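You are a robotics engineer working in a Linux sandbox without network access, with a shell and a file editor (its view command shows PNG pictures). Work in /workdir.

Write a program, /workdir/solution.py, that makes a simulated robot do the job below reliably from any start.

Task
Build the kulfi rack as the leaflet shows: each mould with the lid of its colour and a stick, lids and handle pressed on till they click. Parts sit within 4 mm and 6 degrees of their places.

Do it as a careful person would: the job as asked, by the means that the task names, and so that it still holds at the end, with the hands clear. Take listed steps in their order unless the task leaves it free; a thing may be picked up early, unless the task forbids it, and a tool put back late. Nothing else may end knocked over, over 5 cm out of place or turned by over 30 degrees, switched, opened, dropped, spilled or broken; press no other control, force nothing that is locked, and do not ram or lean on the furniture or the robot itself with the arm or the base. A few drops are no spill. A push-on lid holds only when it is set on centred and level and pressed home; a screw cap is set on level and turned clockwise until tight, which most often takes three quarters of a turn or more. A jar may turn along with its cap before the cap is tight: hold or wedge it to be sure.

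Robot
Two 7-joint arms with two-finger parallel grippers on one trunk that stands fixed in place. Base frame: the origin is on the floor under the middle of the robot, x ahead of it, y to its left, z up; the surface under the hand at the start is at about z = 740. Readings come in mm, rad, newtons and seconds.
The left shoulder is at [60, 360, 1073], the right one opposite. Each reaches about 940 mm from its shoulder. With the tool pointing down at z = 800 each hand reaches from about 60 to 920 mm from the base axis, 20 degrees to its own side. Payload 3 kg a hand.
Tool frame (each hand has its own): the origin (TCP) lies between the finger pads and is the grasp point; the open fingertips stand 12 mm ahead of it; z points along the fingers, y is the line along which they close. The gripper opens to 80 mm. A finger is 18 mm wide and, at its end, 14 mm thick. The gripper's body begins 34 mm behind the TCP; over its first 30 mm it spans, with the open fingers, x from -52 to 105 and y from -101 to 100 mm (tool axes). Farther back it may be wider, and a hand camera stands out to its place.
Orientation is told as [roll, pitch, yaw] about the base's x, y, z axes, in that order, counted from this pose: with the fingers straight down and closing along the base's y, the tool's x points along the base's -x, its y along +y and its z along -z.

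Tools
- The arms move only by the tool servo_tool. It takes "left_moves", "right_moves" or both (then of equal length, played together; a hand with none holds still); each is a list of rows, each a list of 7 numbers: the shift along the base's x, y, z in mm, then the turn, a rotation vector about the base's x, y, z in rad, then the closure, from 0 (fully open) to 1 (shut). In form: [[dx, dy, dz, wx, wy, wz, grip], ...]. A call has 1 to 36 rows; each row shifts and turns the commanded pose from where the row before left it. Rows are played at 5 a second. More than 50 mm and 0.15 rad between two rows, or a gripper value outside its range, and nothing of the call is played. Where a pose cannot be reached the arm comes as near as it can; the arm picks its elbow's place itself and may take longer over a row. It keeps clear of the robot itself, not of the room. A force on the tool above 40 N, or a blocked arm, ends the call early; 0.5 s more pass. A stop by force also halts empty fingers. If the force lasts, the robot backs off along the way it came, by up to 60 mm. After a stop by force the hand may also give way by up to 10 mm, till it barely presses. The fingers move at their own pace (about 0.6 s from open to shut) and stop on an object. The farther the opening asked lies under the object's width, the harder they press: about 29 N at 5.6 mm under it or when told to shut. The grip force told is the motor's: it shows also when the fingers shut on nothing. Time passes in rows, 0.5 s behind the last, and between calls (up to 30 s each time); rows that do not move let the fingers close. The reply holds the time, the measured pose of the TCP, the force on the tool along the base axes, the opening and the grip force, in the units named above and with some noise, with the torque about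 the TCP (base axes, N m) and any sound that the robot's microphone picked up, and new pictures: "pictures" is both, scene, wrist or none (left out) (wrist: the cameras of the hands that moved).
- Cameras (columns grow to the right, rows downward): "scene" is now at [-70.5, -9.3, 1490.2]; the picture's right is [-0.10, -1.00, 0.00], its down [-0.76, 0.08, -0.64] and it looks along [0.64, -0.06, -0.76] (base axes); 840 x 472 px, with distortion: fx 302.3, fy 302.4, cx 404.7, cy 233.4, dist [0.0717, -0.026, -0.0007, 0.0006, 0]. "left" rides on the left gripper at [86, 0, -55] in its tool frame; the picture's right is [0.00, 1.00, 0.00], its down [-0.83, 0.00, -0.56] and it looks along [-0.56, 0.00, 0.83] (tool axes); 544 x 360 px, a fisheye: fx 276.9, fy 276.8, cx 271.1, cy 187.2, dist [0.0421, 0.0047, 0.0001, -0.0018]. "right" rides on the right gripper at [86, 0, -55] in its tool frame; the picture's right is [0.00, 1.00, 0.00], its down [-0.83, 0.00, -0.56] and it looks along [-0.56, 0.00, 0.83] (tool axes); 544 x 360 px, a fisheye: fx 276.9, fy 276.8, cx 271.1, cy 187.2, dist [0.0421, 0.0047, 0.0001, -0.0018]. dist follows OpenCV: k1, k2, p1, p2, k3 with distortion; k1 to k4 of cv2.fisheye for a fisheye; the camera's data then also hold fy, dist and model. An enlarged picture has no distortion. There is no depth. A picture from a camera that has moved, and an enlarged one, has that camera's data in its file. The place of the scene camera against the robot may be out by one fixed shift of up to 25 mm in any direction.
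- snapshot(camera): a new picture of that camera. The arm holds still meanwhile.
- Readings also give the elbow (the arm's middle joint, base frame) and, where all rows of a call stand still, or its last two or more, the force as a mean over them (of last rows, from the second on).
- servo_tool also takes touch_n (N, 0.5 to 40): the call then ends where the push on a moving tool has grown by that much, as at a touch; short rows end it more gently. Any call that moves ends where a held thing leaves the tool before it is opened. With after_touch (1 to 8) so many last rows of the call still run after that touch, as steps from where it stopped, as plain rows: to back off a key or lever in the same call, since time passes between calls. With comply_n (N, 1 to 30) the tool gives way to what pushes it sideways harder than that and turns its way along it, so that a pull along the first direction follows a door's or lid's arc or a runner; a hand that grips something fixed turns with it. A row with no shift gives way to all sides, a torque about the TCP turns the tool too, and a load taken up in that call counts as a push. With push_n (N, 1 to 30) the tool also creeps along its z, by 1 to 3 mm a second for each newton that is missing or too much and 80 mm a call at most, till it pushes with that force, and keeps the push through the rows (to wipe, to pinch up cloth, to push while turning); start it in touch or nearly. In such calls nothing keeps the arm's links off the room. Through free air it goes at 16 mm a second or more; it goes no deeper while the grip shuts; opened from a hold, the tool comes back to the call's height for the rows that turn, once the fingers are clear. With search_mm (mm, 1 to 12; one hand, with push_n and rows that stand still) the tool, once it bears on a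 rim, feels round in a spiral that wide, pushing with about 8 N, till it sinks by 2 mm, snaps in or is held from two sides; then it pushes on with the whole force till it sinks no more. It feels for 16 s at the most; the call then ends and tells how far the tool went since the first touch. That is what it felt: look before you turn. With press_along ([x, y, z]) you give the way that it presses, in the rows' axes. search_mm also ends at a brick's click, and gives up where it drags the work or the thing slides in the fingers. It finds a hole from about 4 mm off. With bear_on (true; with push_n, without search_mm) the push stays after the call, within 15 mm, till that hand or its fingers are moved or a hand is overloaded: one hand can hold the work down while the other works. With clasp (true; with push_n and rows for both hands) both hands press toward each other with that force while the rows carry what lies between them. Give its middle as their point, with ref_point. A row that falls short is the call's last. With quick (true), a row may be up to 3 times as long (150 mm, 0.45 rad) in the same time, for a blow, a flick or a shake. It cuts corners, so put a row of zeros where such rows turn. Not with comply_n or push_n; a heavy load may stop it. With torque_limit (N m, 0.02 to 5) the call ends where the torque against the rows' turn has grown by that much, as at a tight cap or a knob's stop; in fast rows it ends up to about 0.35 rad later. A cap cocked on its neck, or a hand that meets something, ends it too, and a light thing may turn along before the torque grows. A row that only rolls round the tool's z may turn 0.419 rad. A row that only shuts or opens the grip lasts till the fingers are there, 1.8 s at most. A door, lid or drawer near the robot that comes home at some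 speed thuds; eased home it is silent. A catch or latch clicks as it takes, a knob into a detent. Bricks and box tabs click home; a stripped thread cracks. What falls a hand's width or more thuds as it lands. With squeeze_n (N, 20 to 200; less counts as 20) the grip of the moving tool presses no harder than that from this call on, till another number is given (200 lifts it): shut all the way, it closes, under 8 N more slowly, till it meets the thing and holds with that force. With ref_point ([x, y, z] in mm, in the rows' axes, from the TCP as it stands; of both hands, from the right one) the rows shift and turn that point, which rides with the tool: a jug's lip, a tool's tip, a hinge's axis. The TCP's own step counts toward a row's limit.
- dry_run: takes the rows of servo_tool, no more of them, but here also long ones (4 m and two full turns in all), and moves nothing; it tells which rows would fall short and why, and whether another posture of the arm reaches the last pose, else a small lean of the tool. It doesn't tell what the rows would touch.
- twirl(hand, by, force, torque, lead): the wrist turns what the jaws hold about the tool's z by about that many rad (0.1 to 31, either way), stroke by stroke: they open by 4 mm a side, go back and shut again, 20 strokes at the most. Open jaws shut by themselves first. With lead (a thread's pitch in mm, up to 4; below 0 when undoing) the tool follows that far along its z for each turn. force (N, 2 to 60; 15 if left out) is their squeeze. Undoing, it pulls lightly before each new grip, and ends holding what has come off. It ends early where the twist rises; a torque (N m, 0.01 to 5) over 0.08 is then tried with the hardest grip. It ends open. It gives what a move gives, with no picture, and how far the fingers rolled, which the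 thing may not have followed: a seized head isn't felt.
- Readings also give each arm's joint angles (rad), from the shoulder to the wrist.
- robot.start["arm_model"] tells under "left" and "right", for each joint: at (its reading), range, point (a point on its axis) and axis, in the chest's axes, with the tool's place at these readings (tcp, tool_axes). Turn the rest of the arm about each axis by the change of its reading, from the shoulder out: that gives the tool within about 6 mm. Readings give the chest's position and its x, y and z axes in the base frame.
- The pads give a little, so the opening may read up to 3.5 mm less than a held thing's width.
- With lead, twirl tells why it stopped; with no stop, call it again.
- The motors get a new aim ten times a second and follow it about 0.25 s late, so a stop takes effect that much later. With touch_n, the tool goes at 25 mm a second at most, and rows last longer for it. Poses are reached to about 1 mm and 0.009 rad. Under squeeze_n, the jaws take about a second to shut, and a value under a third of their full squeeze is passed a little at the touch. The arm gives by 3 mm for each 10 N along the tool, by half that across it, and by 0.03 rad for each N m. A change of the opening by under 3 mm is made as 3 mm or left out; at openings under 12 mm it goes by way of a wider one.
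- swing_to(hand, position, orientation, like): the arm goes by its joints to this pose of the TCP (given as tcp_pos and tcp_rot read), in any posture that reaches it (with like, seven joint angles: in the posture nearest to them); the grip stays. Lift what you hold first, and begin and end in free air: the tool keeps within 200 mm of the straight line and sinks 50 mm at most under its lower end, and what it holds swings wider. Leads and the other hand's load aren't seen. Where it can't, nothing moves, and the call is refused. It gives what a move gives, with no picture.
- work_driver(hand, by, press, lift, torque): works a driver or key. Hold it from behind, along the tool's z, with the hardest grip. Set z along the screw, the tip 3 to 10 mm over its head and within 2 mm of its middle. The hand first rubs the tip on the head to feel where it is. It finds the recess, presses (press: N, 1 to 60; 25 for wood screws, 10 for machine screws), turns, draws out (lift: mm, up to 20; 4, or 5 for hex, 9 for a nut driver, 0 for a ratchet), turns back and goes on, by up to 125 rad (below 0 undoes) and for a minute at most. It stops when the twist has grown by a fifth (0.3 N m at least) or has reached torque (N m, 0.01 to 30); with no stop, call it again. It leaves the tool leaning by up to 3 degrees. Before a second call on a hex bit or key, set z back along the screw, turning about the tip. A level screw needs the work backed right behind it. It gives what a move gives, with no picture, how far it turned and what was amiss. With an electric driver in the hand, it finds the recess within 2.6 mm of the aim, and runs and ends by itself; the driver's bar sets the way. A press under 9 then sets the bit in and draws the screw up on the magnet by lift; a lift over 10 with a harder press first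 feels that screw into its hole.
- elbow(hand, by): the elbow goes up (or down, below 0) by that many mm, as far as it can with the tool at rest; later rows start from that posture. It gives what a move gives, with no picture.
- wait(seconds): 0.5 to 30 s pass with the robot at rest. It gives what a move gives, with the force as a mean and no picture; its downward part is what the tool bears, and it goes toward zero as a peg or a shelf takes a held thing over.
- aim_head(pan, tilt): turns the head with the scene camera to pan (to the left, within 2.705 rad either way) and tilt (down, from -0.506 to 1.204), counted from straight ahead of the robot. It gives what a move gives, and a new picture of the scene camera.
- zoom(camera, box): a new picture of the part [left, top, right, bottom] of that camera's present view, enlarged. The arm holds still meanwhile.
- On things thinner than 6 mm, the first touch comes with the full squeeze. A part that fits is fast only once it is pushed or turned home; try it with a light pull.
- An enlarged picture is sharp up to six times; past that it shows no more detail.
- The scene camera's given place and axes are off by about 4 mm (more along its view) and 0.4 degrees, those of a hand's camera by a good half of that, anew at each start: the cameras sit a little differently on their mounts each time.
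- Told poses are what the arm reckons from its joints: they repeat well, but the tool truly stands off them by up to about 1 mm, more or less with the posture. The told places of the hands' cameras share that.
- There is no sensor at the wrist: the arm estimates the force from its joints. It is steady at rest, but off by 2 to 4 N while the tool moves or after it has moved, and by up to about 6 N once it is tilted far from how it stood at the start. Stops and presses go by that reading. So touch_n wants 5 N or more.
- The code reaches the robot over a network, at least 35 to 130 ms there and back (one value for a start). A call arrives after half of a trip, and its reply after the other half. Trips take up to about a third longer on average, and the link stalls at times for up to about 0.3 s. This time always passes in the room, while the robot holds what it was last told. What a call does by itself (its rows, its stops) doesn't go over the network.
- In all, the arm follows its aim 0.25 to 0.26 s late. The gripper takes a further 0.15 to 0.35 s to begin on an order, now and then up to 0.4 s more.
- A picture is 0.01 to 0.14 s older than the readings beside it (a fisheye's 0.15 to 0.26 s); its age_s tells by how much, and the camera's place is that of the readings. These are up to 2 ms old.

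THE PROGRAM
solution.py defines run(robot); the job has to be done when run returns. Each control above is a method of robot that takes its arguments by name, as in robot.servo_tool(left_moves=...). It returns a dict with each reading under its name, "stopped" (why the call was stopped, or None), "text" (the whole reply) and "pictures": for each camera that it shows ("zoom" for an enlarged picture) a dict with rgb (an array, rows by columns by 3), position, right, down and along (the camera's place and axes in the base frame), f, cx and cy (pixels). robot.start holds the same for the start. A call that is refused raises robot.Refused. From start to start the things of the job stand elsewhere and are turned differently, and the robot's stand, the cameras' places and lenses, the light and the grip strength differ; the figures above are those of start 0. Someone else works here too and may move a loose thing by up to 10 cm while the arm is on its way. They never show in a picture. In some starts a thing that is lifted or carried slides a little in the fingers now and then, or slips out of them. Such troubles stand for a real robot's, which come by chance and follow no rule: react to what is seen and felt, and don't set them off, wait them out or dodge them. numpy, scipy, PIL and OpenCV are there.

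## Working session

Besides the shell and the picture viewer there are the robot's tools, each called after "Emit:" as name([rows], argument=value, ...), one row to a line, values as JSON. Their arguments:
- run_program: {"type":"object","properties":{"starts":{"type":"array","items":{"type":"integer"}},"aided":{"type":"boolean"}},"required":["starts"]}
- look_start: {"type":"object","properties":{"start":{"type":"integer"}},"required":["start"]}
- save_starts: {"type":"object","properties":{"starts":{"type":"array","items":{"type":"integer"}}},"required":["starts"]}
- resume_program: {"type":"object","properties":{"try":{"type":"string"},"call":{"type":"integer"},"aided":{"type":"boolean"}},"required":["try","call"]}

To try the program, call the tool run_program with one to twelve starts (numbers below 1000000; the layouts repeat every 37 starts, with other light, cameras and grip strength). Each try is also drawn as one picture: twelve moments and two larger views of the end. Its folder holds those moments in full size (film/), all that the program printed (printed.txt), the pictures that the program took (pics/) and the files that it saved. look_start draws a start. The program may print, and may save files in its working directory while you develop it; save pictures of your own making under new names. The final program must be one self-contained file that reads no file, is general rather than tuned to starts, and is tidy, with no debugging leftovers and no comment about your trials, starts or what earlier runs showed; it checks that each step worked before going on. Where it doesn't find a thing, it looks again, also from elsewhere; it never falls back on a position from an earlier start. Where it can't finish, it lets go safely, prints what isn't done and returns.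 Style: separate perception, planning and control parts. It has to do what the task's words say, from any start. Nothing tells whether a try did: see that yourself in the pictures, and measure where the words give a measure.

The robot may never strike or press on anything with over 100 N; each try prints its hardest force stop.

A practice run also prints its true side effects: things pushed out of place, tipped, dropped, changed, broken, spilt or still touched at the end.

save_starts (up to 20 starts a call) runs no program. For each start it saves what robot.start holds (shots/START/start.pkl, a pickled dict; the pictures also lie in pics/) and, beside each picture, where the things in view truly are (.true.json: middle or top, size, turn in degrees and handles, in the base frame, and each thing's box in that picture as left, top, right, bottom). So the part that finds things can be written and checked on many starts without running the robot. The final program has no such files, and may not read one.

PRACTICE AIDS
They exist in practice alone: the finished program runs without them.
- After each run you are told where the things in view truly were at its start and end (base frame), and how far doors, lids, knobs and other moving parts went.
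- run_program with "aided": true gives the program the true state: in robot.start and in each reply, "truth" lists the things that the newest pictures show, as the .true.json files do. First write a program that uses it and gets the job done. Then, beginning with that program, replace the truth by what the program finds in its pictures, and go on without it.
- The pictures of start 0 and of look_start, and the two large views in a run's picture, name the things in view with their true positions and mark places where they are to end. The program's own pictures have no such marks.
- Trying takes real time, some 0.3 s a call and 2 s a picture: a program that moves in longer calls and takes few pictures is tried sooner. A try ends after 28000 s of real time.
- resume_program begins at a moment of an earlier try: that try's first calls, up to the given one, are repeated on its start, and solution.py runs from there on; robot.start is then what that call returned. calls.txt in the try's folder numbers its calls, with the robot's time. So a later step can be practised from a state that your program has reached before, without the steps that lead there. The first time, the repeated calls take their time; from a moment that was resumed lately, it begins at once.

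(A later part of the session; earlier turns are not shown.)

```bash
cd /workdir; ls; cat runs/015_start5/log.txt | cut -c1-400; ls runs/015_start5 runs/015_start5/pics
```

```text
__pycache__
build.sh
dev
mont.py
pics
runs
shots
solution.py
src
start0
tab.py
    5    #1 l 23  [ 289.7  540.  1129.8] [0. 0. 0.] F [-0.1  0.9  1.5] gap 80.1 left joints allow a turn about the tool's z of: [4.014, -3.84]
   10    #2 r 20  [ 290.1 -540.2 1130.2] [0. 0. 0.] F [0.1 2.1 1.4] gap 80.1 right joints allow a turn about the tool's z of: [3.84, -4.014]
   10  fit0 deck q0.81 d [-0.9  0.2  0.4] lean 0.6 dyaw -0.2 ERR [  2.3 -12.1  19.4] tilt 0
   18    #7 r 22  [ 395.2  -29.2 1003.3] [ 0.1  0.2 55.6] F [-0.5 -0.4  1.5] gap 80.1 right joints allow a turn about the tool's z of: [2.269, -3.316]
   18  fit1 deck q0.85 d [-0.   0.3 -0.5] lean 0.2 dyaw 0.0 ERR [ 0.3 -3.5  2.7] tilt 0
   24    #10 r 14  [442.6 -24.4 978.5] [  0.    0.  115.6] F [-1.2  0.1  1.5] gap 80.1 right joints allow a turn about the tool's z of: [3.316, -2.269]
   24  fit2 deck q0.70 d [ 1.5  2.2 -1.1] lean 0.2 dyaw 0.0 ERR [ 1.8 -1.6  2.1] tilt 0
   28    #12 r 14  [470.4  17.7 994.1] [  0.   -0.3 175.9] F [-1.1  1.4  1.6] gap 80.1 right joints allow a turn about the tool's z of: [4.363, -1.396]
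   28  fit3 deck q0.59 d [ 1.   4.4 -0. ] lean 0.2 dyaw -0.0 ERR [1.3 0.6 3.2] tilt 0
   36    #14 r 36  [371.7  24.5 983.6] [-0.1  0.  -2.8] F [0.6 0.9 0.6] gap 80.1 right joints allow a turn about the tool's z of: [1.047, -4.538]
   37    #15 r 3  [370.4  24.2 983.7] [-0.1  0.  -4.2] F [0.1 1.2 1.4] gap 80.1 right joints allow a turn about the tool's z of: [1.047, -4.538]
   37  fit4 deck q0.77 d [-2.   1.  -0.3] lean 0.2 dyaw -0.1 ERR [-1.7 -2.8  2.9] tilt 0
   37 ** right camera calibrated to 0.3 mm
   37    #17 dry_run every row is in reach
   37    #18 dry_run right hand would fall short: row 2, 3 (row 2: the arm is stretched; short by 78.0 mm and 0.0 rad; no clear posture reaches the last pose from here)
   37    #19 dry_run right hand would fall short: row 3 (row 3: the arm would meet the robot's body; short by 33.0 mm and 0.698 rad; no clear posture reaches the last pose from here; it does with the tool turned by [-0.175, 0.0, -0.192] rad about the base axes)
   37 deck [419.7  23.8 778.6] -100
   37 handle [477.7  13.5 751.8] -100
   37 base [605.   41.1 743.6] -100
   37 leaflet [713.9   6.5 742.4] -91
   37 prop [713.9   6.5 742.4] -91
   37 wall [946.9   4.3 742. ] -91
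   37 holder [ 614.5 -204.4  754.1] -90
   37 post 1 [ 614.7 -168.4  754. ] -90
   37 post 2 [ 614.2 -240.4  754.1] -90
   37 stick 1 [ 654.8 -150.7  754.1] -90
   37 stick 2 [ 654.6 -186.7  754.1] -90
   37 stick 3 [ 654.4 -222.7  754.1] -90
   37 stick 4 [ 654.1 -258.7  754.2] -90
   37 orange mould [556.5 280.3 742.8] -157
   37 green mould [665.3 329.5 742.7] -157
   37 pink mould [454.5 282.5 741.8] -153
   37 purple mould [580.2 373.2 741.5] -151
   37 orange lid [ 413.7 -267.2  743.3] 150
   37 green lid [ 436.4 -190.9  742.5] 158
   37 pink lid [ 522.6 -267.2  743.4] 155
   37 purple lid [ 548.  -188.   743.1] 162
   37 STEP post 1
   37  plans ['l-28:8', 'l-21:9', 'r-28:9', 'r-21:9']
   72    #20 r 24  [ 290.2 -539.8 1129.8] [-0.1  0.   0.1] F [0.  1.5 1.5] gap 80.1 right joints allow a turn about the tool's z of: [3.84, -4.014]
   76    #21 l 20  [ 389.5   63.6 1003.3] [  0.   -0.2 -53. ] F [-0.7  1.4  0.6] gap 80.1 left joints allow a turn about the tool's z of: [3.491, -2.443]
   76  fit5 deck q0.17 d [-0.2 -1.9 -0.4] lean 0.5 dyaw -1.1 ERR [  7.7 -68.4  20.1] tilt 0
   83    #24 l 14  [447.4   4.7 978.5] [  -0.1    0.  -113. ] F [1.6 0.1 0.7] gap 80.1 left joints allow a turn about the tool's z of: [2.443, -3.316]
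   83  fit6 deck q0.15 d [-1.1 -5.2  0.2] lean 0.4 dyaw -1.7 ERR [  18.5 -133.7   18.9] tilt 0
   89    #27 l 14  [489.6 -97.7 993.2] [   0.     0.1 -173.1] F [-0.5  0.2  1.1] gap 80.1 left joints allow a turn about the tool's z of: [1.571, -4.363]
   89  fit7 deck q0.17 d [ -8.2   3.4 -11.2] lean 0.5 dyaw -1.0 ERR [ -70.7 -139.7    2.4] tilt 0
  101    #30 l 36  [ 309.9 -124.   983.6] [0.1 0.  5.5] F [1.  0.4 1.5] gap 80.1 left joints allow a turn about the tool's z of: [4.887, -0.873]
  102    #31 l 3  [ 308.6 -124.1  983.3] [0.2 0.  6.9] F [0.8 0.6 1.8] gap 80.1 left joints allow a turn about the tool's z of: [4.887, -0.873]
  102  fit8 deck q0.83 d [-0.2  0.1  0.3] lean 0.2 dyaw -0.1 ERR [ 3.8 -1.5 -3.8] tilt 0
  102 ** left camera calibrated to 0.1 mm
  109    #34 l 14  [ 615.9 -168.5  848.4] [  0.2 -27.9 -15.6] F [-0.9 -0.4  0.5] gap 36.6 left joints allow a turn about the tool's z of: [4.887, -1.92]
  109  fit9 post 1 q0.47 d [-10.3   2.5  -0. ] lean 0.1 dyaw 0.0 ERR [-5.7  1.1  6. ] tilt 0
  110    #36 l 2  [ 604.6 -165.1  843. ] [ -0.4 -28.  -15.3] F [ 0.4 -0.5 -0.3] gap 36.6 left joints allow a turn about the tool's z of: [4.887, -1.92]
  113    #37 l 10 {'touch_n': 10} [ 605.1 -165.8  793.9] [ -0.4 -28.  -15.2] F [-0.8 -0.8 -0.3] gap 36.6 left joints allow a turn about the tool's z of: [4.887, -1.92]
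  114    #38 l 2  [ 604.7 -165.7  793.8] [ -0.4 -28.  -15.3] F [-0.2 -0.9 -0.4] gap 36.6 left joints allow a turn about the tool's z of: [4.887, -1.92]
  115    #39 l 3  [ 604.6 -165.8  794. ] [  0.1 -27.9 -15.5] F [-0.7 -0.5  0.6] gap 16.8 left joints allow a turn about the tool's z of: [4.887, -1.92]
  118    #40 l 8  [ 604.6 -165.7  842. ] [  0.2 -27.9 -15.5] F [-1.2 -0.8 -0.4] gap 16.8 left joints allow a turn about the tool's z of: [4.887, -1.92]
  124    #41 l 27  [626.6 160.5 834.9] [  0.  -27.9 -22.2] F [-1.9  0.8  0.4] gap 16.8 left joints allow a turn about the tool's z of: [4.712, -3.316]
  124  fit10 post 1 q0.59 d [-1.5 -0.1  5.3] lean 3.7 dyaw -0.0 ERR [-7.1  1.5 11.2] tilt 0
  124  fit11 base q0.22 d [-7.3 -4.  -0. ] lean 0.1 dyaw -0.6 ERR [ 7.7 -1.9  3.6] tilt 0
  124 ** Not done: the base is not where it was
runs/015_start5:
calls.txt
film
film.png
fits.pkl
log.txt
pics
printed.txt
solution.py

runs/015_start5/pics:
000_left.json
000_left.png
000_right.json
000_right.png
000_scene.json
000_scene.png
004_scene.json
004_scene.png
005_zoom.json
005_zoom.png
006_zoom.json
006_zoom.png
007_zoom.json
007_zoom.png
010_right.json
010_right.png
011_zoom.json
011_zoom.png
014_zoom.json
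014_zoom.png
016_zoom.json
016_zoom.png
020_zoom.json
020_zoom.png
028_left.json
028_left.png
029_zoom.json
029_zoom.png
032_left.json
032_left.png
033_zoom.json
033_zoom.png
036_left.json
036_left.png
037_zoom.json
037_zoom.png
042_left.json
042_left.png
043_zoom.json
043_zoom.png
046_zoom.json
046_zoom.png
055_zoom.json
055_zoom.png
```

```bash
cd /workdir; cat src/a_geometry.py src/b_fit.py
```

```text
"""Builds the kulfi rack: posts, deck, moulds, lids, sticks and handle, in the leaflet's order.

The file has five parts: geometry (shapes of the parts and of the hand), perception (finding and
measuring parts in pictures), planning (choosing arm, grasp and path), control (moving one arm)
and the job itself. Lengths are in mm and angles in rad; poses are 4 x 4 matrices.
"""
import itertools
from dataclasses import dataclass, field, replace

import cv2
import numpy as np
from scipy import ndimage
from scipy.optimize import least_squares
from scipy.spatial import cKDTree
from scipy.spatial.transform import Rotation

# ======================================================================================
# Geometry
# ======================================================================================

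TABLE = 740.0
UP = np.array([0.0, 0.0, 1.0])
DEG = np.pi / 180


def make_pose(position=(0, 0, 0), turn=(0, 0, 0)):
    """The pose with this position and this rotation vector."""
    pose = np.eye(4)
    pose[:3, :3] = Rotation.from_rotvec(turn).as_matrix()
    pose[:3, 3] = position
    return pose


def upright(x, y, z, yaw=0.0):
    return make_pose((x, y, z), (0, 0, yaw))


def shifted(pose, shift):
    return make_pose(shift) @ pose


def carry(pose, points):
    """Points given in the frame of a pose, as seen from outside."""
    return np.asarray(points, float) @ pose[:3, :3].T + pose[:3, 3]


def inside_frame(pose, points):
    """Points given from outside, as seen in the frame of a pose."""
    return (np.asarray(points, float) - pose[:3, 3]) @ pose[:3, :3]


def yaw_of(pose):
    return np.arctan2(pose[1, 0], pose[0, 0])


def lean_of(pose):
    return np.arccos(np.clip(pose[2, 2], -1, 1))


def wrap(angle):
    return (angle + np.pi) % (2 * np.pi) - np.pi


def unit(vectors):
    return vectors / (np.linalg.norm(vectors, axis=-1, keepdims=True) + 1e-9)


def circle(radius, z, spacing, centre=(0, 0)):
    """Points and tangents round a level circle."""
    a = np.linspace(0, 2 * np.pi, max(14, int(2 * np.pi * radius / spacing)), endpoint=False)
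    points = np.c_[centre[0] + radius * np.cos(a), centre[1] + radius * np.sin(a), a * 0 + z]
    return points, np.c_[-np.sin(a), np.cos(a), a * 0]


def segment(start, end, spacing):
    """Points and tangents along a straight line, without its ends."""
    start, along = np.asarray(start, float), np.subtract(end, start)
    count = max(2, int(np.linalg.norm(along) / spacing))
    steps = (np.arange(count)[:, None] + 0.5) / count
    return start + steps * along, np.tile(unit(along), (count, 1))


class Lathe:
    """A solid of revolution. Wall and bore are lists of (z, radius); rims show as edges."""

    def __init__(self, wall, rims=(), bore=None, at=(0, 0, 0), turn=(0, 0, 0), outline=True):
        self.wall, self.rims, self.outline = np.array(wall, float), rims, outline
        self.bore = None if bore is None else np.array(bore, float)
        self.pose = make_pose(at, turn)

    def curves(self, eye, spacing):
        found = [circle(r, z, spacing) for z, r in self.rims]
        bearing, distance = np.arctan2(eye[1], eye[0]), np.hypot(eye[0], eye[1]) + 1e-6
        for (z0, r0), (z1, r1) in zip(self.wall, self.wall[1:]):
            if not self.outline or z1 - z0 < 4:
                continue
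            cosine = (r0 + (r1 - r0) * (eye[2] - z0) / (z1 - z0)) / distance
            if abs(cosine) < 0.95:
                for a in bearing + np.array([-1, 1]) * np.arccos(cosine):
                    c, s = np.cos(a), np.sin(a)
                    found.append(segment((r0 * c, r0 * s, z0), (r1 * c, r1 * s, z1), spacing))
        return found

    def contains(self, points):
        radius, z = np.hypot(points[..., 0], points[..., 1]), points[..., 2]
        within = (z > self.wall[0, 0] + 0.1) & (z < self.wall[-1, 0] - 0.1)
        within &= radius < np.interp(z, *self.wall.T) - 0.1
        if self.bore is not None:
            within &= radius > np.interp(z, *self.bore.T) + 0.1
        return within

    def balls(self):
        low, high = self.wall[0, 0], self.wall[-1, 0]
        levels = np.linspace(low + 1, high - 1, int((high - low) / 9) + 2)
        found = []
        for z, r in zip(levels, np.interp(levels, *self.wall.T)):
            if r < 5:
                found.append([[0, 0, z, r]])
            else:
                ring = circle(r - 1, z, 9)[0][::1 if r > 10 else 2]
                found.append(np.c_[ring, np.ones(len(ring))])
        return np.vstack(found)


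class Plate:
    """A flat box from z = 0 up. Holes are (x, radius) along its middle line."""

    def __init__(self, size, corner=0, holes=(), at=(0, 0, 0), turn=(0, 0, 0), underside=True):
        self.half, self.top = np.array(size[:2]) / 2, size[2]
        self.levels = (0, self.top) if underside else (self.top,)
        self.corner, self.holes, self.pose = corner, holes, make_pose(at, turn)

    def curves(self, eye, spacing):
        (a, b), c = self.half, self.corner
        found = []
        for z in self.levels:
            found += [circle(r, z, spacing, (x, 0)) for x, r in self.holes]
            for s in (-1, 1):
                found.append(segment((c - a, s * b, z), (a - c, s * b, z), 2 * spacing))
                found.append(segment((s * a, c - b, z), (s * a, b - c, z), spacing))
        return found

    def contains(self, points):
        x, y, z = np.moveaxis(points, -1, 0)
        within = (abs(x) < self.half[0] - 0.1) & (abs(y) < self.half[1] - 0.1)
        within &= (z > 0.1) & (z < self.top - 0.1)
        for centre, radius in self.holes:
            within &= np.hypot(x - centre, y) > radius + 0.1
        return within

    def balls(self):
        spacing = np.clip(self.half[1] / 8, 9, 30)
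        x, y = np.meshgrid(*[np.linspace(-h, h, int(2 * h / spacing) + 2) for h in self.half])
        top = np.c_[x.ravel(), y.ravel(), np.full(x.size, self.top - 0.5)]
        return np.c_[top, np.full(x.size, 0.5)][self.contains(top * (0.99, 0.99, 1))]


class Shape:
    """A part made of solids. Its edges are sampled at the given spacing."""

    def __init__(self, solids, spacing):
        self.solids, self.spacing = solids, spacing
        clouds = [(solid.pose, solid.balls()) for solid in solids]
        self.balls = np.vstack([np.c_[carry(pose, b[:, :3]), b[:, 3]] for pose, b in clouds])
        self.middle = (self.balls[:, :3].min(0) + self.balls[:, :3].max(0)) / 2
        self.radius = np.linalg.norm(self.balls[:, :3] - self.middle, axis=1).max() + 5
        self.half_length = np.ptp(self.balls[:, 0]) / 2 + 2

    def edges(self, eye):
        """Points and tangents of the edges as seen from the eye, hidden ones included."""
        points, tangents = [], []
        for solid in self.solids:
            for along, tangent in solid.curves(inside_frame(solid.pose, eye), self.spacing):
                points.append(carry(solid.pose, along))
                tangents.append(tangent @ solid.pose[:3, :3].T)
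        return np.vstack(points), np.vstack(tangents)

    def contains(self, points):
        return np.any([s.contains(inside_frame(s.pose, points)) for s in self.solids], axis=0)


PIN_PLACES = (-122.0, 122.0)
MOULD_PLACES = {"orange": -81.0, "green": -27.0, "pink": 27.0, "purple": 81.0}
POST_STANDS = (-36.0, 36.0)
STICK_STANDS = (-54.0, -18.0, 18.0, 54.0)
STICK_ROW = 40.0
ALONG_X = (0, np.pi / 2, 0)


def post_solid(at=(0, 0, 0)):
    wall = [(0, 5.5), (0.6, 6), (16, 6), (16.01, 9), (48, 9), (48.01, 4), (64, 4), (68, 1.5)]
    return Lathe(wall, [(0.3, 5.8), (16, 9), (48, 9)], at=at)


def stick_solid(at=(0, 0, 0)):
    return Lathe([(0, 2.5), (125, 2.5)], [(0, 2.5), (125, 2.5)], at=at)


BASE = Shape(
    [Plate((276, 84, 10), corner=14)]
    + [Lathe([(10, 11), (26, 11)], [(26, 11), (26, 8), (24.5, 6.5)], at=(x, 0, 0),
             bore=[(24.5, 6.5), (26, 8)]) for x in PIN_PLACES], 2.5)
POST = Shape([post_solid()], 1.5)
DECK = Shape([Plate((272, 54, 3.5), at=(0, 0, 1.5), holes=[(x, 4.7) for x in PIN_PLACES]
                    + [(x, 19.35) for x in MOULD_PLACES.values()])], 3)
MOULD = Shape([Lathe([(0, 13.5), (85, 20.5)],
                     [(0, 13.5), (63, 18.7), (77, 19.85), (85, 20.5), (85, 19.5)])], 2.5)
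LID = Shape([Lathe([(0, 23.5), (12, 23.5), (12.01, 7.5), (19, 7.5)],
                   [(0, 23.5), (12, 23.5), (19, 7.5), (17.1, 3.1)],
                   bore=[(17.1, 3.1), (19, 5)])], 2)
STICK = Shape([stick_solid()], 3)
HANDLE = Shape(
    [Lathe([(0, 8.8), (22, 8.8), (22.01, 3), (92, 3)], [(0, 8.8), (22, 8.8)], at=(x, 0, 0))
     for x in PIN_PLACES]
    + [Lathe([(-115, 3), (-44.51, 3), (-44.5, 7.6), (44.5, 7.6), (44.51, 3), (115, 3)],
             [(-44.5, 7.6), (44.5, 7.6)], at=(0, 0, 103.5), turn=ALONG_X)], 2.5)
HOLDER = Shape(
    [Lathe([(0, 8), (35, 8)], [(35, 8)], at=(x, STICK_ROW, 0)) for x in STICK_STANDS]
    + [Lathe([(0, 10), (10, 10)], [(10, 10)], at=(x, 0, 0)) for x in POST_STANDS], 2.5)
FULL_HOLDER = Shape(HOLDER.solids + [post_solid((x, 0, 0)) for x in POST_STANDS]
                    + [stick_solid((x, STICK_ROW, 0)) for x in STICK_STANDS], 3)
LEAFLET_LEAN = 29 * DEG
LEAFLET = Shape([Plate((420, 300, 8), turn=(np.pi / 2 - LEAFLET_LEAN, 0, 0), underside=False,
                       at=make_pose(turn=(-LEAFLET_LEAN, 0, 0))[:3, :3] @ (0, 8, 150))], 8)
LEAFLET_PROP = Shape([Plate((420, 265, 2), at=(0, 165, 131), turn=(-1.43, 0, 0))], 50)
WALL = Shape([Plate((1600, 560, 2), at=(0, 0, 280), turn=(np.pi / 2, 0, 0))], 50)


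@dataclass
class Thing:
    """Something on the table, with the pose where it was last seen."""
    name: str
    shape: Shape
    pose: np.ndarray
    colour: str = ""

    @property
    def middle(self):
        return carry(self.pose, self.shape.middle)

    def balls(self):
        return np.c_[carry(self.pose, self.shape.balls[:, :3]), self.shape.balls[:, 3]]

    def contains(self, points):
        near = np.linalg.norm(points - self.middle, axis=-1) < self.shape.radius
        near[near] = self.shape.contains(inside_frame(self.pose, points[near]))
        return near


# The hand as boxes in the tool frame, each given by two corners.
HAND_BODY = np.array([
    [(-22, -102, -104), (22, 102, -35)], [(-32, -50, -104), (32, 50, -60)],
    [(-53, -18, -86), (-20, 18, -44)], [(20, -18, -90), (111, 18, -46)],
    [(-30, -88, -145), (30, 88, -104)], [(-48, -48, -290), (48, 48, -104)]], float)


def finger_boxes(gap):
    inner = gap / 2
    one = np.array([[(-9, inner, -8), (9, inner + 15, 12)],
                    [(-10, inner + 1, -36), (10, inner + 26, -8)]])
    other = one.copy()
    other[:, :, 1] = -one[:, ::-1, 1]
    return np.vstack([one, other])


def box_distance(boxes, points):
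    """Distance of each point from the nearest box; below zero inside."""
    over = abs(points[..., None, :] - boxes.mean(1)) - (boxes[:, 1] - boxes[:, 0]) / 2
    return (np.linalg.norm(np.maximum(over, 0), axis=-1) + np.minimum(over.max(-1), 0)).min(-1)


@dataclass
class Fingers:
    """The fingers of a hand, as something that hides parts from a camera."""
    pose: np.ndarray
    gap: float

    def contains(self, points):
        near = np.linalg.norm(points - self.pose[:3, 3], axis=-1) < 80
        near[near] = box_distance(finger_boxes(self.gap), inside_frame(self.pose, points[near])) < 0
        return near


# ======================================================================================
# Perception: measuring a part by its edges
# ======================================================================================

# Colours as (middle and half width of the hue in degrees), saturation range, value range.
PAINTS = {
    "orange": ((30, 16), (0.64, 2), (0.3, 2)), "green": ((103, 52), (0.26, 2), (0.18, 2)),
    "pink": ((347, 24), (0.17, 0.66), (0.35, 2)), "purple": ((285, 36), (0.2, 2), (0.15, 2)),
    "red": ((2, 13), (0.58, 2), (0.25, 2)), "pale": ((0, 999), (-1, 0.27), (0.36, 2)),
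    "black": ((0, 999), (-1, 2), (-1, 0.25))}
DIRECTIONS = 12
RAY_STEPS = np.r_[np.geomspace(0.4, 20, 20), np.arange(24, 330, 4.0)]


class View:
    """A picture with the camera that took it. The correction mends the told camera pose."""

    def __init__(self, picture, correction=np.eye(4)):
        self.picture = picture
        self.rgb = np.asarray(picture["rgb"], np.float32)
        self.told = make_pose(picture["position"])
        axes = np.array([picture[axis] for axis in ("right", "down", "along")]).T
        self.told[:3, :3] = Rotation.from_matrix(axes).as_matrix()
        self.pose = self.told @ correction
        self._evidence, self._smooth, self._paint = {}, {}, {}

    @property
    def eye(self):
        return self.pose[:3, 3]

    def project(self, points, pose=None):
        picture, model = self.picture, self.picture.get("model")
        x, y, z = np.moveaxis(inside_frame(self.pose if pose is None else pose, points), -1, 0)
        z = np.maximum(z, 1.0)
        x, y = x / z, y / z
        if model == "fisheye":
            radius = np.hypot(x, y) + 1e-9
            angle = np.arctan(radius)
            gain = angle * np.polyval([*picture["dist"][::-1], 1], angle ** 2) / radius
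            x, y = x * gain, y * gain
        elif model is not None:
            k1, k2, p1, p2, k3 = picture["dist"]
            r2 = np.minimum(x * x + y * y, 3.0)
            gain = 1 + k1 * r2 + k2 * r2 ** 2 + k3 * r2 ** 3
            x, y = (x * gain + 2 * p1 * x * y + p2 * (r2 + 2 * x * x),
                    y * gain + p1 * (r2 + 2 * y * y) + 2 * p2 * x * y)
        return np.stack([picture["f"] * x + picture["cx"] - 0.5,
                         picture.get("fy", picture["f"]) * y + picture["cy"] - 0.5], -1)

    def shows(self, pixels, border=3):
        height, width = self.rgb.shape[:2]
        return ((pixels >= border) & (pixels < (width - border, height - border))).all(-1)

    def scale(self, points):
        """Pixels per mm at these points."""
        return self.picture["f"] / np.linalg.norm(points - self.eye, axis=-1)

    def smooth(self, sigma):
        if sigma not in self._smooth:
            self._smooth[sigma] = cv2.GaussianBlur(self.rgb, (0, 0), sigma)
        return self._smooth[sigma]

    def paint(self, name):
        """A map, from 0 to 1, of how well each pixel has the named colour."""
        if name not in self._paint:
            hue, saturation, value = cv2.split(cv2.cvtColor(self.smooth(0.8) / 255, cv2.COLOR_RGB2HSV))
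            (middle, width), *bands = PAINTS[name]
            share = np.clip((width - abs((hue - middle + 180) % 360 - 180)) / 8 + 0.5, 0, 1)
            for channel, (low, high) in zip((saturation, value), bands):
                share *= np.clip(np.minimum(channel - low, high - channel) / 0.1 + 0.5, 0, 1)
            self._paint[name] = share
        return self._paint[name]

    def evidence(self, shrink):
        """For each direction a map, from 0 to 1, of how clearly an edge faces that way."""
        if shrink not in self._evidence:
            small = cv2.resize(self.rgb, None, fx=1 / shrink, fy=1 / shrink,
                               interpolation=cv2.INTER_AREA)
            gy, gx = np.gradient(cv2.GaussianBlur(small, (0, 0), 0.8), axis=(0, 1))
            xx, xy, yy = (gx * gx).sum(-1), (gx * gy).sum(-1), (gy * gy).sum(-1)
            maps = []
            for a in np.arange(DIRECTIONS) * np.pi / DIRECTIONS:
                c, s = float(np.cos(a)), float(np.sin(a))
                across = np.maximum(c * c * xx + 2 * c * s * xy + s * s * yy, 0)
                maps.append(across / (across + 6 * (xx + yy - across) + 60))
            self._evidence[shrink] = np.array(maps)
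        return self._evidence[shrink]


def visible_edges(view, thing, others):
    """Those edge points of a thing that the view shows, with their normals in the picture."""
    points, tangents = thing.shape.edges(inside_frame(thing.pose, view.eye))
    world = carry(thing.pose, points)
    pixels = view.project(world)
    along = unit(view.project(carry(thing.pose, points + 0.2 * tangents)) - pixels)
    steps = RAY_STEPS[RAY_STEPS < np.linalg.norm(thing.middle - view.eye)]
    rays = world[:, None] + steps[:, None] * unit(view.eye - world)[:, None]
    seen = view.shows(pixels)
    for blocker in [thing, *others]:
        seen[seen] = ~blocker.contains(rays[seen]).any(1)
    return points[seen], along[seen] @ np.array([[0, 1.0], [-1, 0]])


@dataclass
class Matches:
    """Edge points of a shape, and where a view shows an edge next to each of them."""
    view: View
    points: np.ndarray
    normals: np.ndarray
    pixels: np.ndarray
    weights: np.ndarray
    scale: np.ndarray

    def misses(self, pose, camera=None):
        """How far, in mm, each point lies beside its edge if the shape has this pose."""
        off = self.view.project(carry(pose, self.points), camera) - self.pixels
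        return (off * self.normals).sum(1) / self.scale


def match_edges(view, pose, points, normals, reach):
    """Looks for the nearest clear edge within reach (mm) across each edge point."""
    world = carry(pose, points)
    pixels, scale = view.project(world), view.scale(world)
    span = max(2.5, reach * np.median(scale))
    offsets = np.linspace(-1.5 * span, 1.5 * span, 2 * int(min(3 * span, 24)) + 1)
    step = offsets[1] - offsets[0]
    image = view.smooth(0.8 if step < 0.9 else 1.5)
    beside = normals[:, ::-1] * (1, -1)
    profiles = 0
    for side in (-1.5, 0, 1.5):
        grid = (pixels + side * beside)[:, None] + offsets[:, None] * normals[:, None]
        profiles += cv2.remap(image, grid.astype(np.float32), None, cv2.INTER_CUBIC,
                              borderMode=cv2.BORDER_REPLICATE) / 3
    slope = np.linalg.norm(np.gradient(profiles, step, axis=1), axis=2)
    before, here, after = slope[:, :-2], slope[:, 1:-1], slope[:, 2:]
    merit = ((here >= before) & (here > after)) * np.sqrt(here)
    merit *= np.exp(-(offsets[1:-1] / span) ** 2)
    best = np.arange(len(points)), merit.argmax(1)
    bend = np.minimum(before[best] - 2 * here[best] + after[best], -1e-6)
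    offset = offsets[1:-1][best[1]] + step * np.clip((before[best] - after[best]) / bend / 2, -1, 1)
    weights = (merit[best] > 0) * here[best] ** 2 / (here[best] ** 2 + 3.5 ** 2)
    return Matches(view, points, normals, pixels + offset[:, None] * normals, weights, scale)


def solve(residuals, sigmas, start, tolerance):
    """The parameters that make the residuals small, outliers aside, and stay near zero."""
    sigmas = np.asarray(sigmas, float)

    def robust(scaled):
        misses, weights = residuals(scaled * sigmas)
        damped = misses / np.sqrt(1 + (misses / tolerance) ** 2)
        return np.r_[weights * damped / 0.7, scaled]

    return least_squares(robust, start / sigmas, method="lm", max_nfev=120).x * sigmas


@dataclass
class Freedom:
    """How a thing may lie off its assumed pose: shifts along and turns about a frame's axes.

    The whole of each range is searched; each sigma tells how far off it is expected to be.
    """
    frame: np.ndarray
    ranges: tuple
    sigmas: tuple

    def move(self, pose, by):
        return self.frame @ make_pose(by[:3], by[3:]) @ np.linalg.inv(self.frame) @ pose


@dataclass
class Fit:
    pose: np.ndarray
    quality: float = 0.0
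    matches: list = field(default_factory=list)


def scan(view, thing, freedom, points, normals, count):
    """Tries the whole range of the freedom coarsely; gives the best few offsets."""
    local = inside_frame(freedom.frame, carry(thing.pose, points))
    ranges = np.array(freedom.ranges, float)
    levers = np.r_[1, 1, 1, [np.linalg.norm(np.cross(a, local), axis=1).mean() for a in np.eye(3)]]
    scale = float(view.scale(thing.middle))
    step = max(0.8, 1 / scale)
    while np.prod(2 * np.ceil(ranges * levers / step) + 1) > 16000:
        step *= 1.15
    counts = np.ceil(ranges * levers / step).astype(int)
    axes = [np.linspace(-r, r, 2 * n + 1) for r, n in zip(ranges, counts)]
    offsets = np.stack(np.meshgrid(*axes, indexing="ij"), -1).reshape(-1, 6)
    shrink = max(1, round(0.7 * step * scale))
    maps = view.evidence(shrink)
    some = slice(None, None, max(1, len(points) // 110))
    turns = Rotation.from_rotvec(offsets[:, 3:]).as_matrix()
    moved = local[some] @ turns.transpose(0, 2, 1) + offsets[:, None, :3]
    cells = np.rint((view.project(carry(freedom.frame, moved)) + 0.5) / shrink - 0.5).astype(int)
    cells = np.clip(cells, 0, (maps.shape[2] - 1, maps.shape[1] - 1))
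    facing = np.rint(np.arctan2(normals[some, 1], normals[some, 0]) / np.pi * DIRECTIONS)
    score = maps[facing.astype(int) % DIRECTIONS, cells[..., 1], cells[..., 0]].mean(1)
    score -= 0.01 * ((offsets / freedom.sigmas) ** 2).sum(1)
    grid = score.reshape(2 * counts + 1)
    peaks = np.flatnonzero(grid == ndimage.maximum_filter(grid, np.where(counts > 0, 5, 1)))
    return offsets[peaks[np.argsort(-score[peaks])[:count]]], step


def measure(views, thing, freedom, others=(), tries=3):
    """Fits a thing to the views. The quality is the share of its edges that were found."""
    edges = [visible_edges(view, thing, others) for view in views]
    widest = int(np.argmax([len(points) for points, _ in edges]))
    best, best_score = Fit(thing.pose), -np.inf
    if len(edges[widest][0]) < 12:
        return best
    starts, step = scan(views[widest], thing, freedom, *edges[widest], tries)
    for by in starts:
        for turn, reach in enumerate((2 * step, 1.4 * step, step, 0.6, 0.5)):
            pose = freedom.move(thing.pose, by)
            if turn % 2 == 0:
                edges = [visible_edges(view, replace(thing, pose=pose), others) for view in views]
            matches = [match_edges(view, pose, *found, reach)
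                       for view, found in zip(views, edges) if len(found[0]) > 5]
            if not matches:
                break
            weights = np.concatenate([m.weights for m in matches])
            tolerance = max(0.5 * reach, 0.7 / np.median(matches[0].scale))

            def residuals(offset):
                moved = freedom.move(thing.pose, offset)
                return np.concatenate([m.misses(moved) for m in matches]), weights

            by = solve(residuals, freedom.sigmas, by, tolerance)
        else:
            quality = np.mean(weights * np.exp(-0.5 * (residuals(by)[0] / tolerance) ** 2))
            score = quality - 0.01 * ((by / freedom.sigmas) ** 2).sum()
            if score > best_score:
                best, best_score = Fit(freedom.move(thing.pose, by), quality, matches), score
    return best


def calibrate(sightings, level):
    """The camera correction that makes all sightings of the deck agree, and the deck's pose.

    Each sighting is a view and the deck's pose as measured in it. The deck lies at that level.
    """
    ends = np.array([(x, 0, 5) for x in PIN_PLACES])
    seen = [inside_frame(view.pose, carry(pose, ends)) for view, pose in sightings]
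    first = sightings[0][1]

    def unpack(p):
        return (make_pose(p[:3], p[3:6]),
                upright(first[0, 3] + p[6], first[1, 3] + p[7], level, yaw_of(first) + p[8]))

    def residuals(p):
        correction, pose = unpack(p)
        misses = [carry(view.told @ correction, points) - carry(pose, ends)
                  for (view, _), points in zip(sightings, seen)]
        return np.ravel(misses), 1.4

    offset = np.zeros(9)
    for tolerance in (20.0, 1.5):
        offset = solve(residuals, (2, 2, 4, 0.004, 0.004, 0.004, 30, 30, 1), offset, tolerance)
    return *unpack(offset), np.sqrt(np.mean(residuals(offset)[0] ** 2))
```

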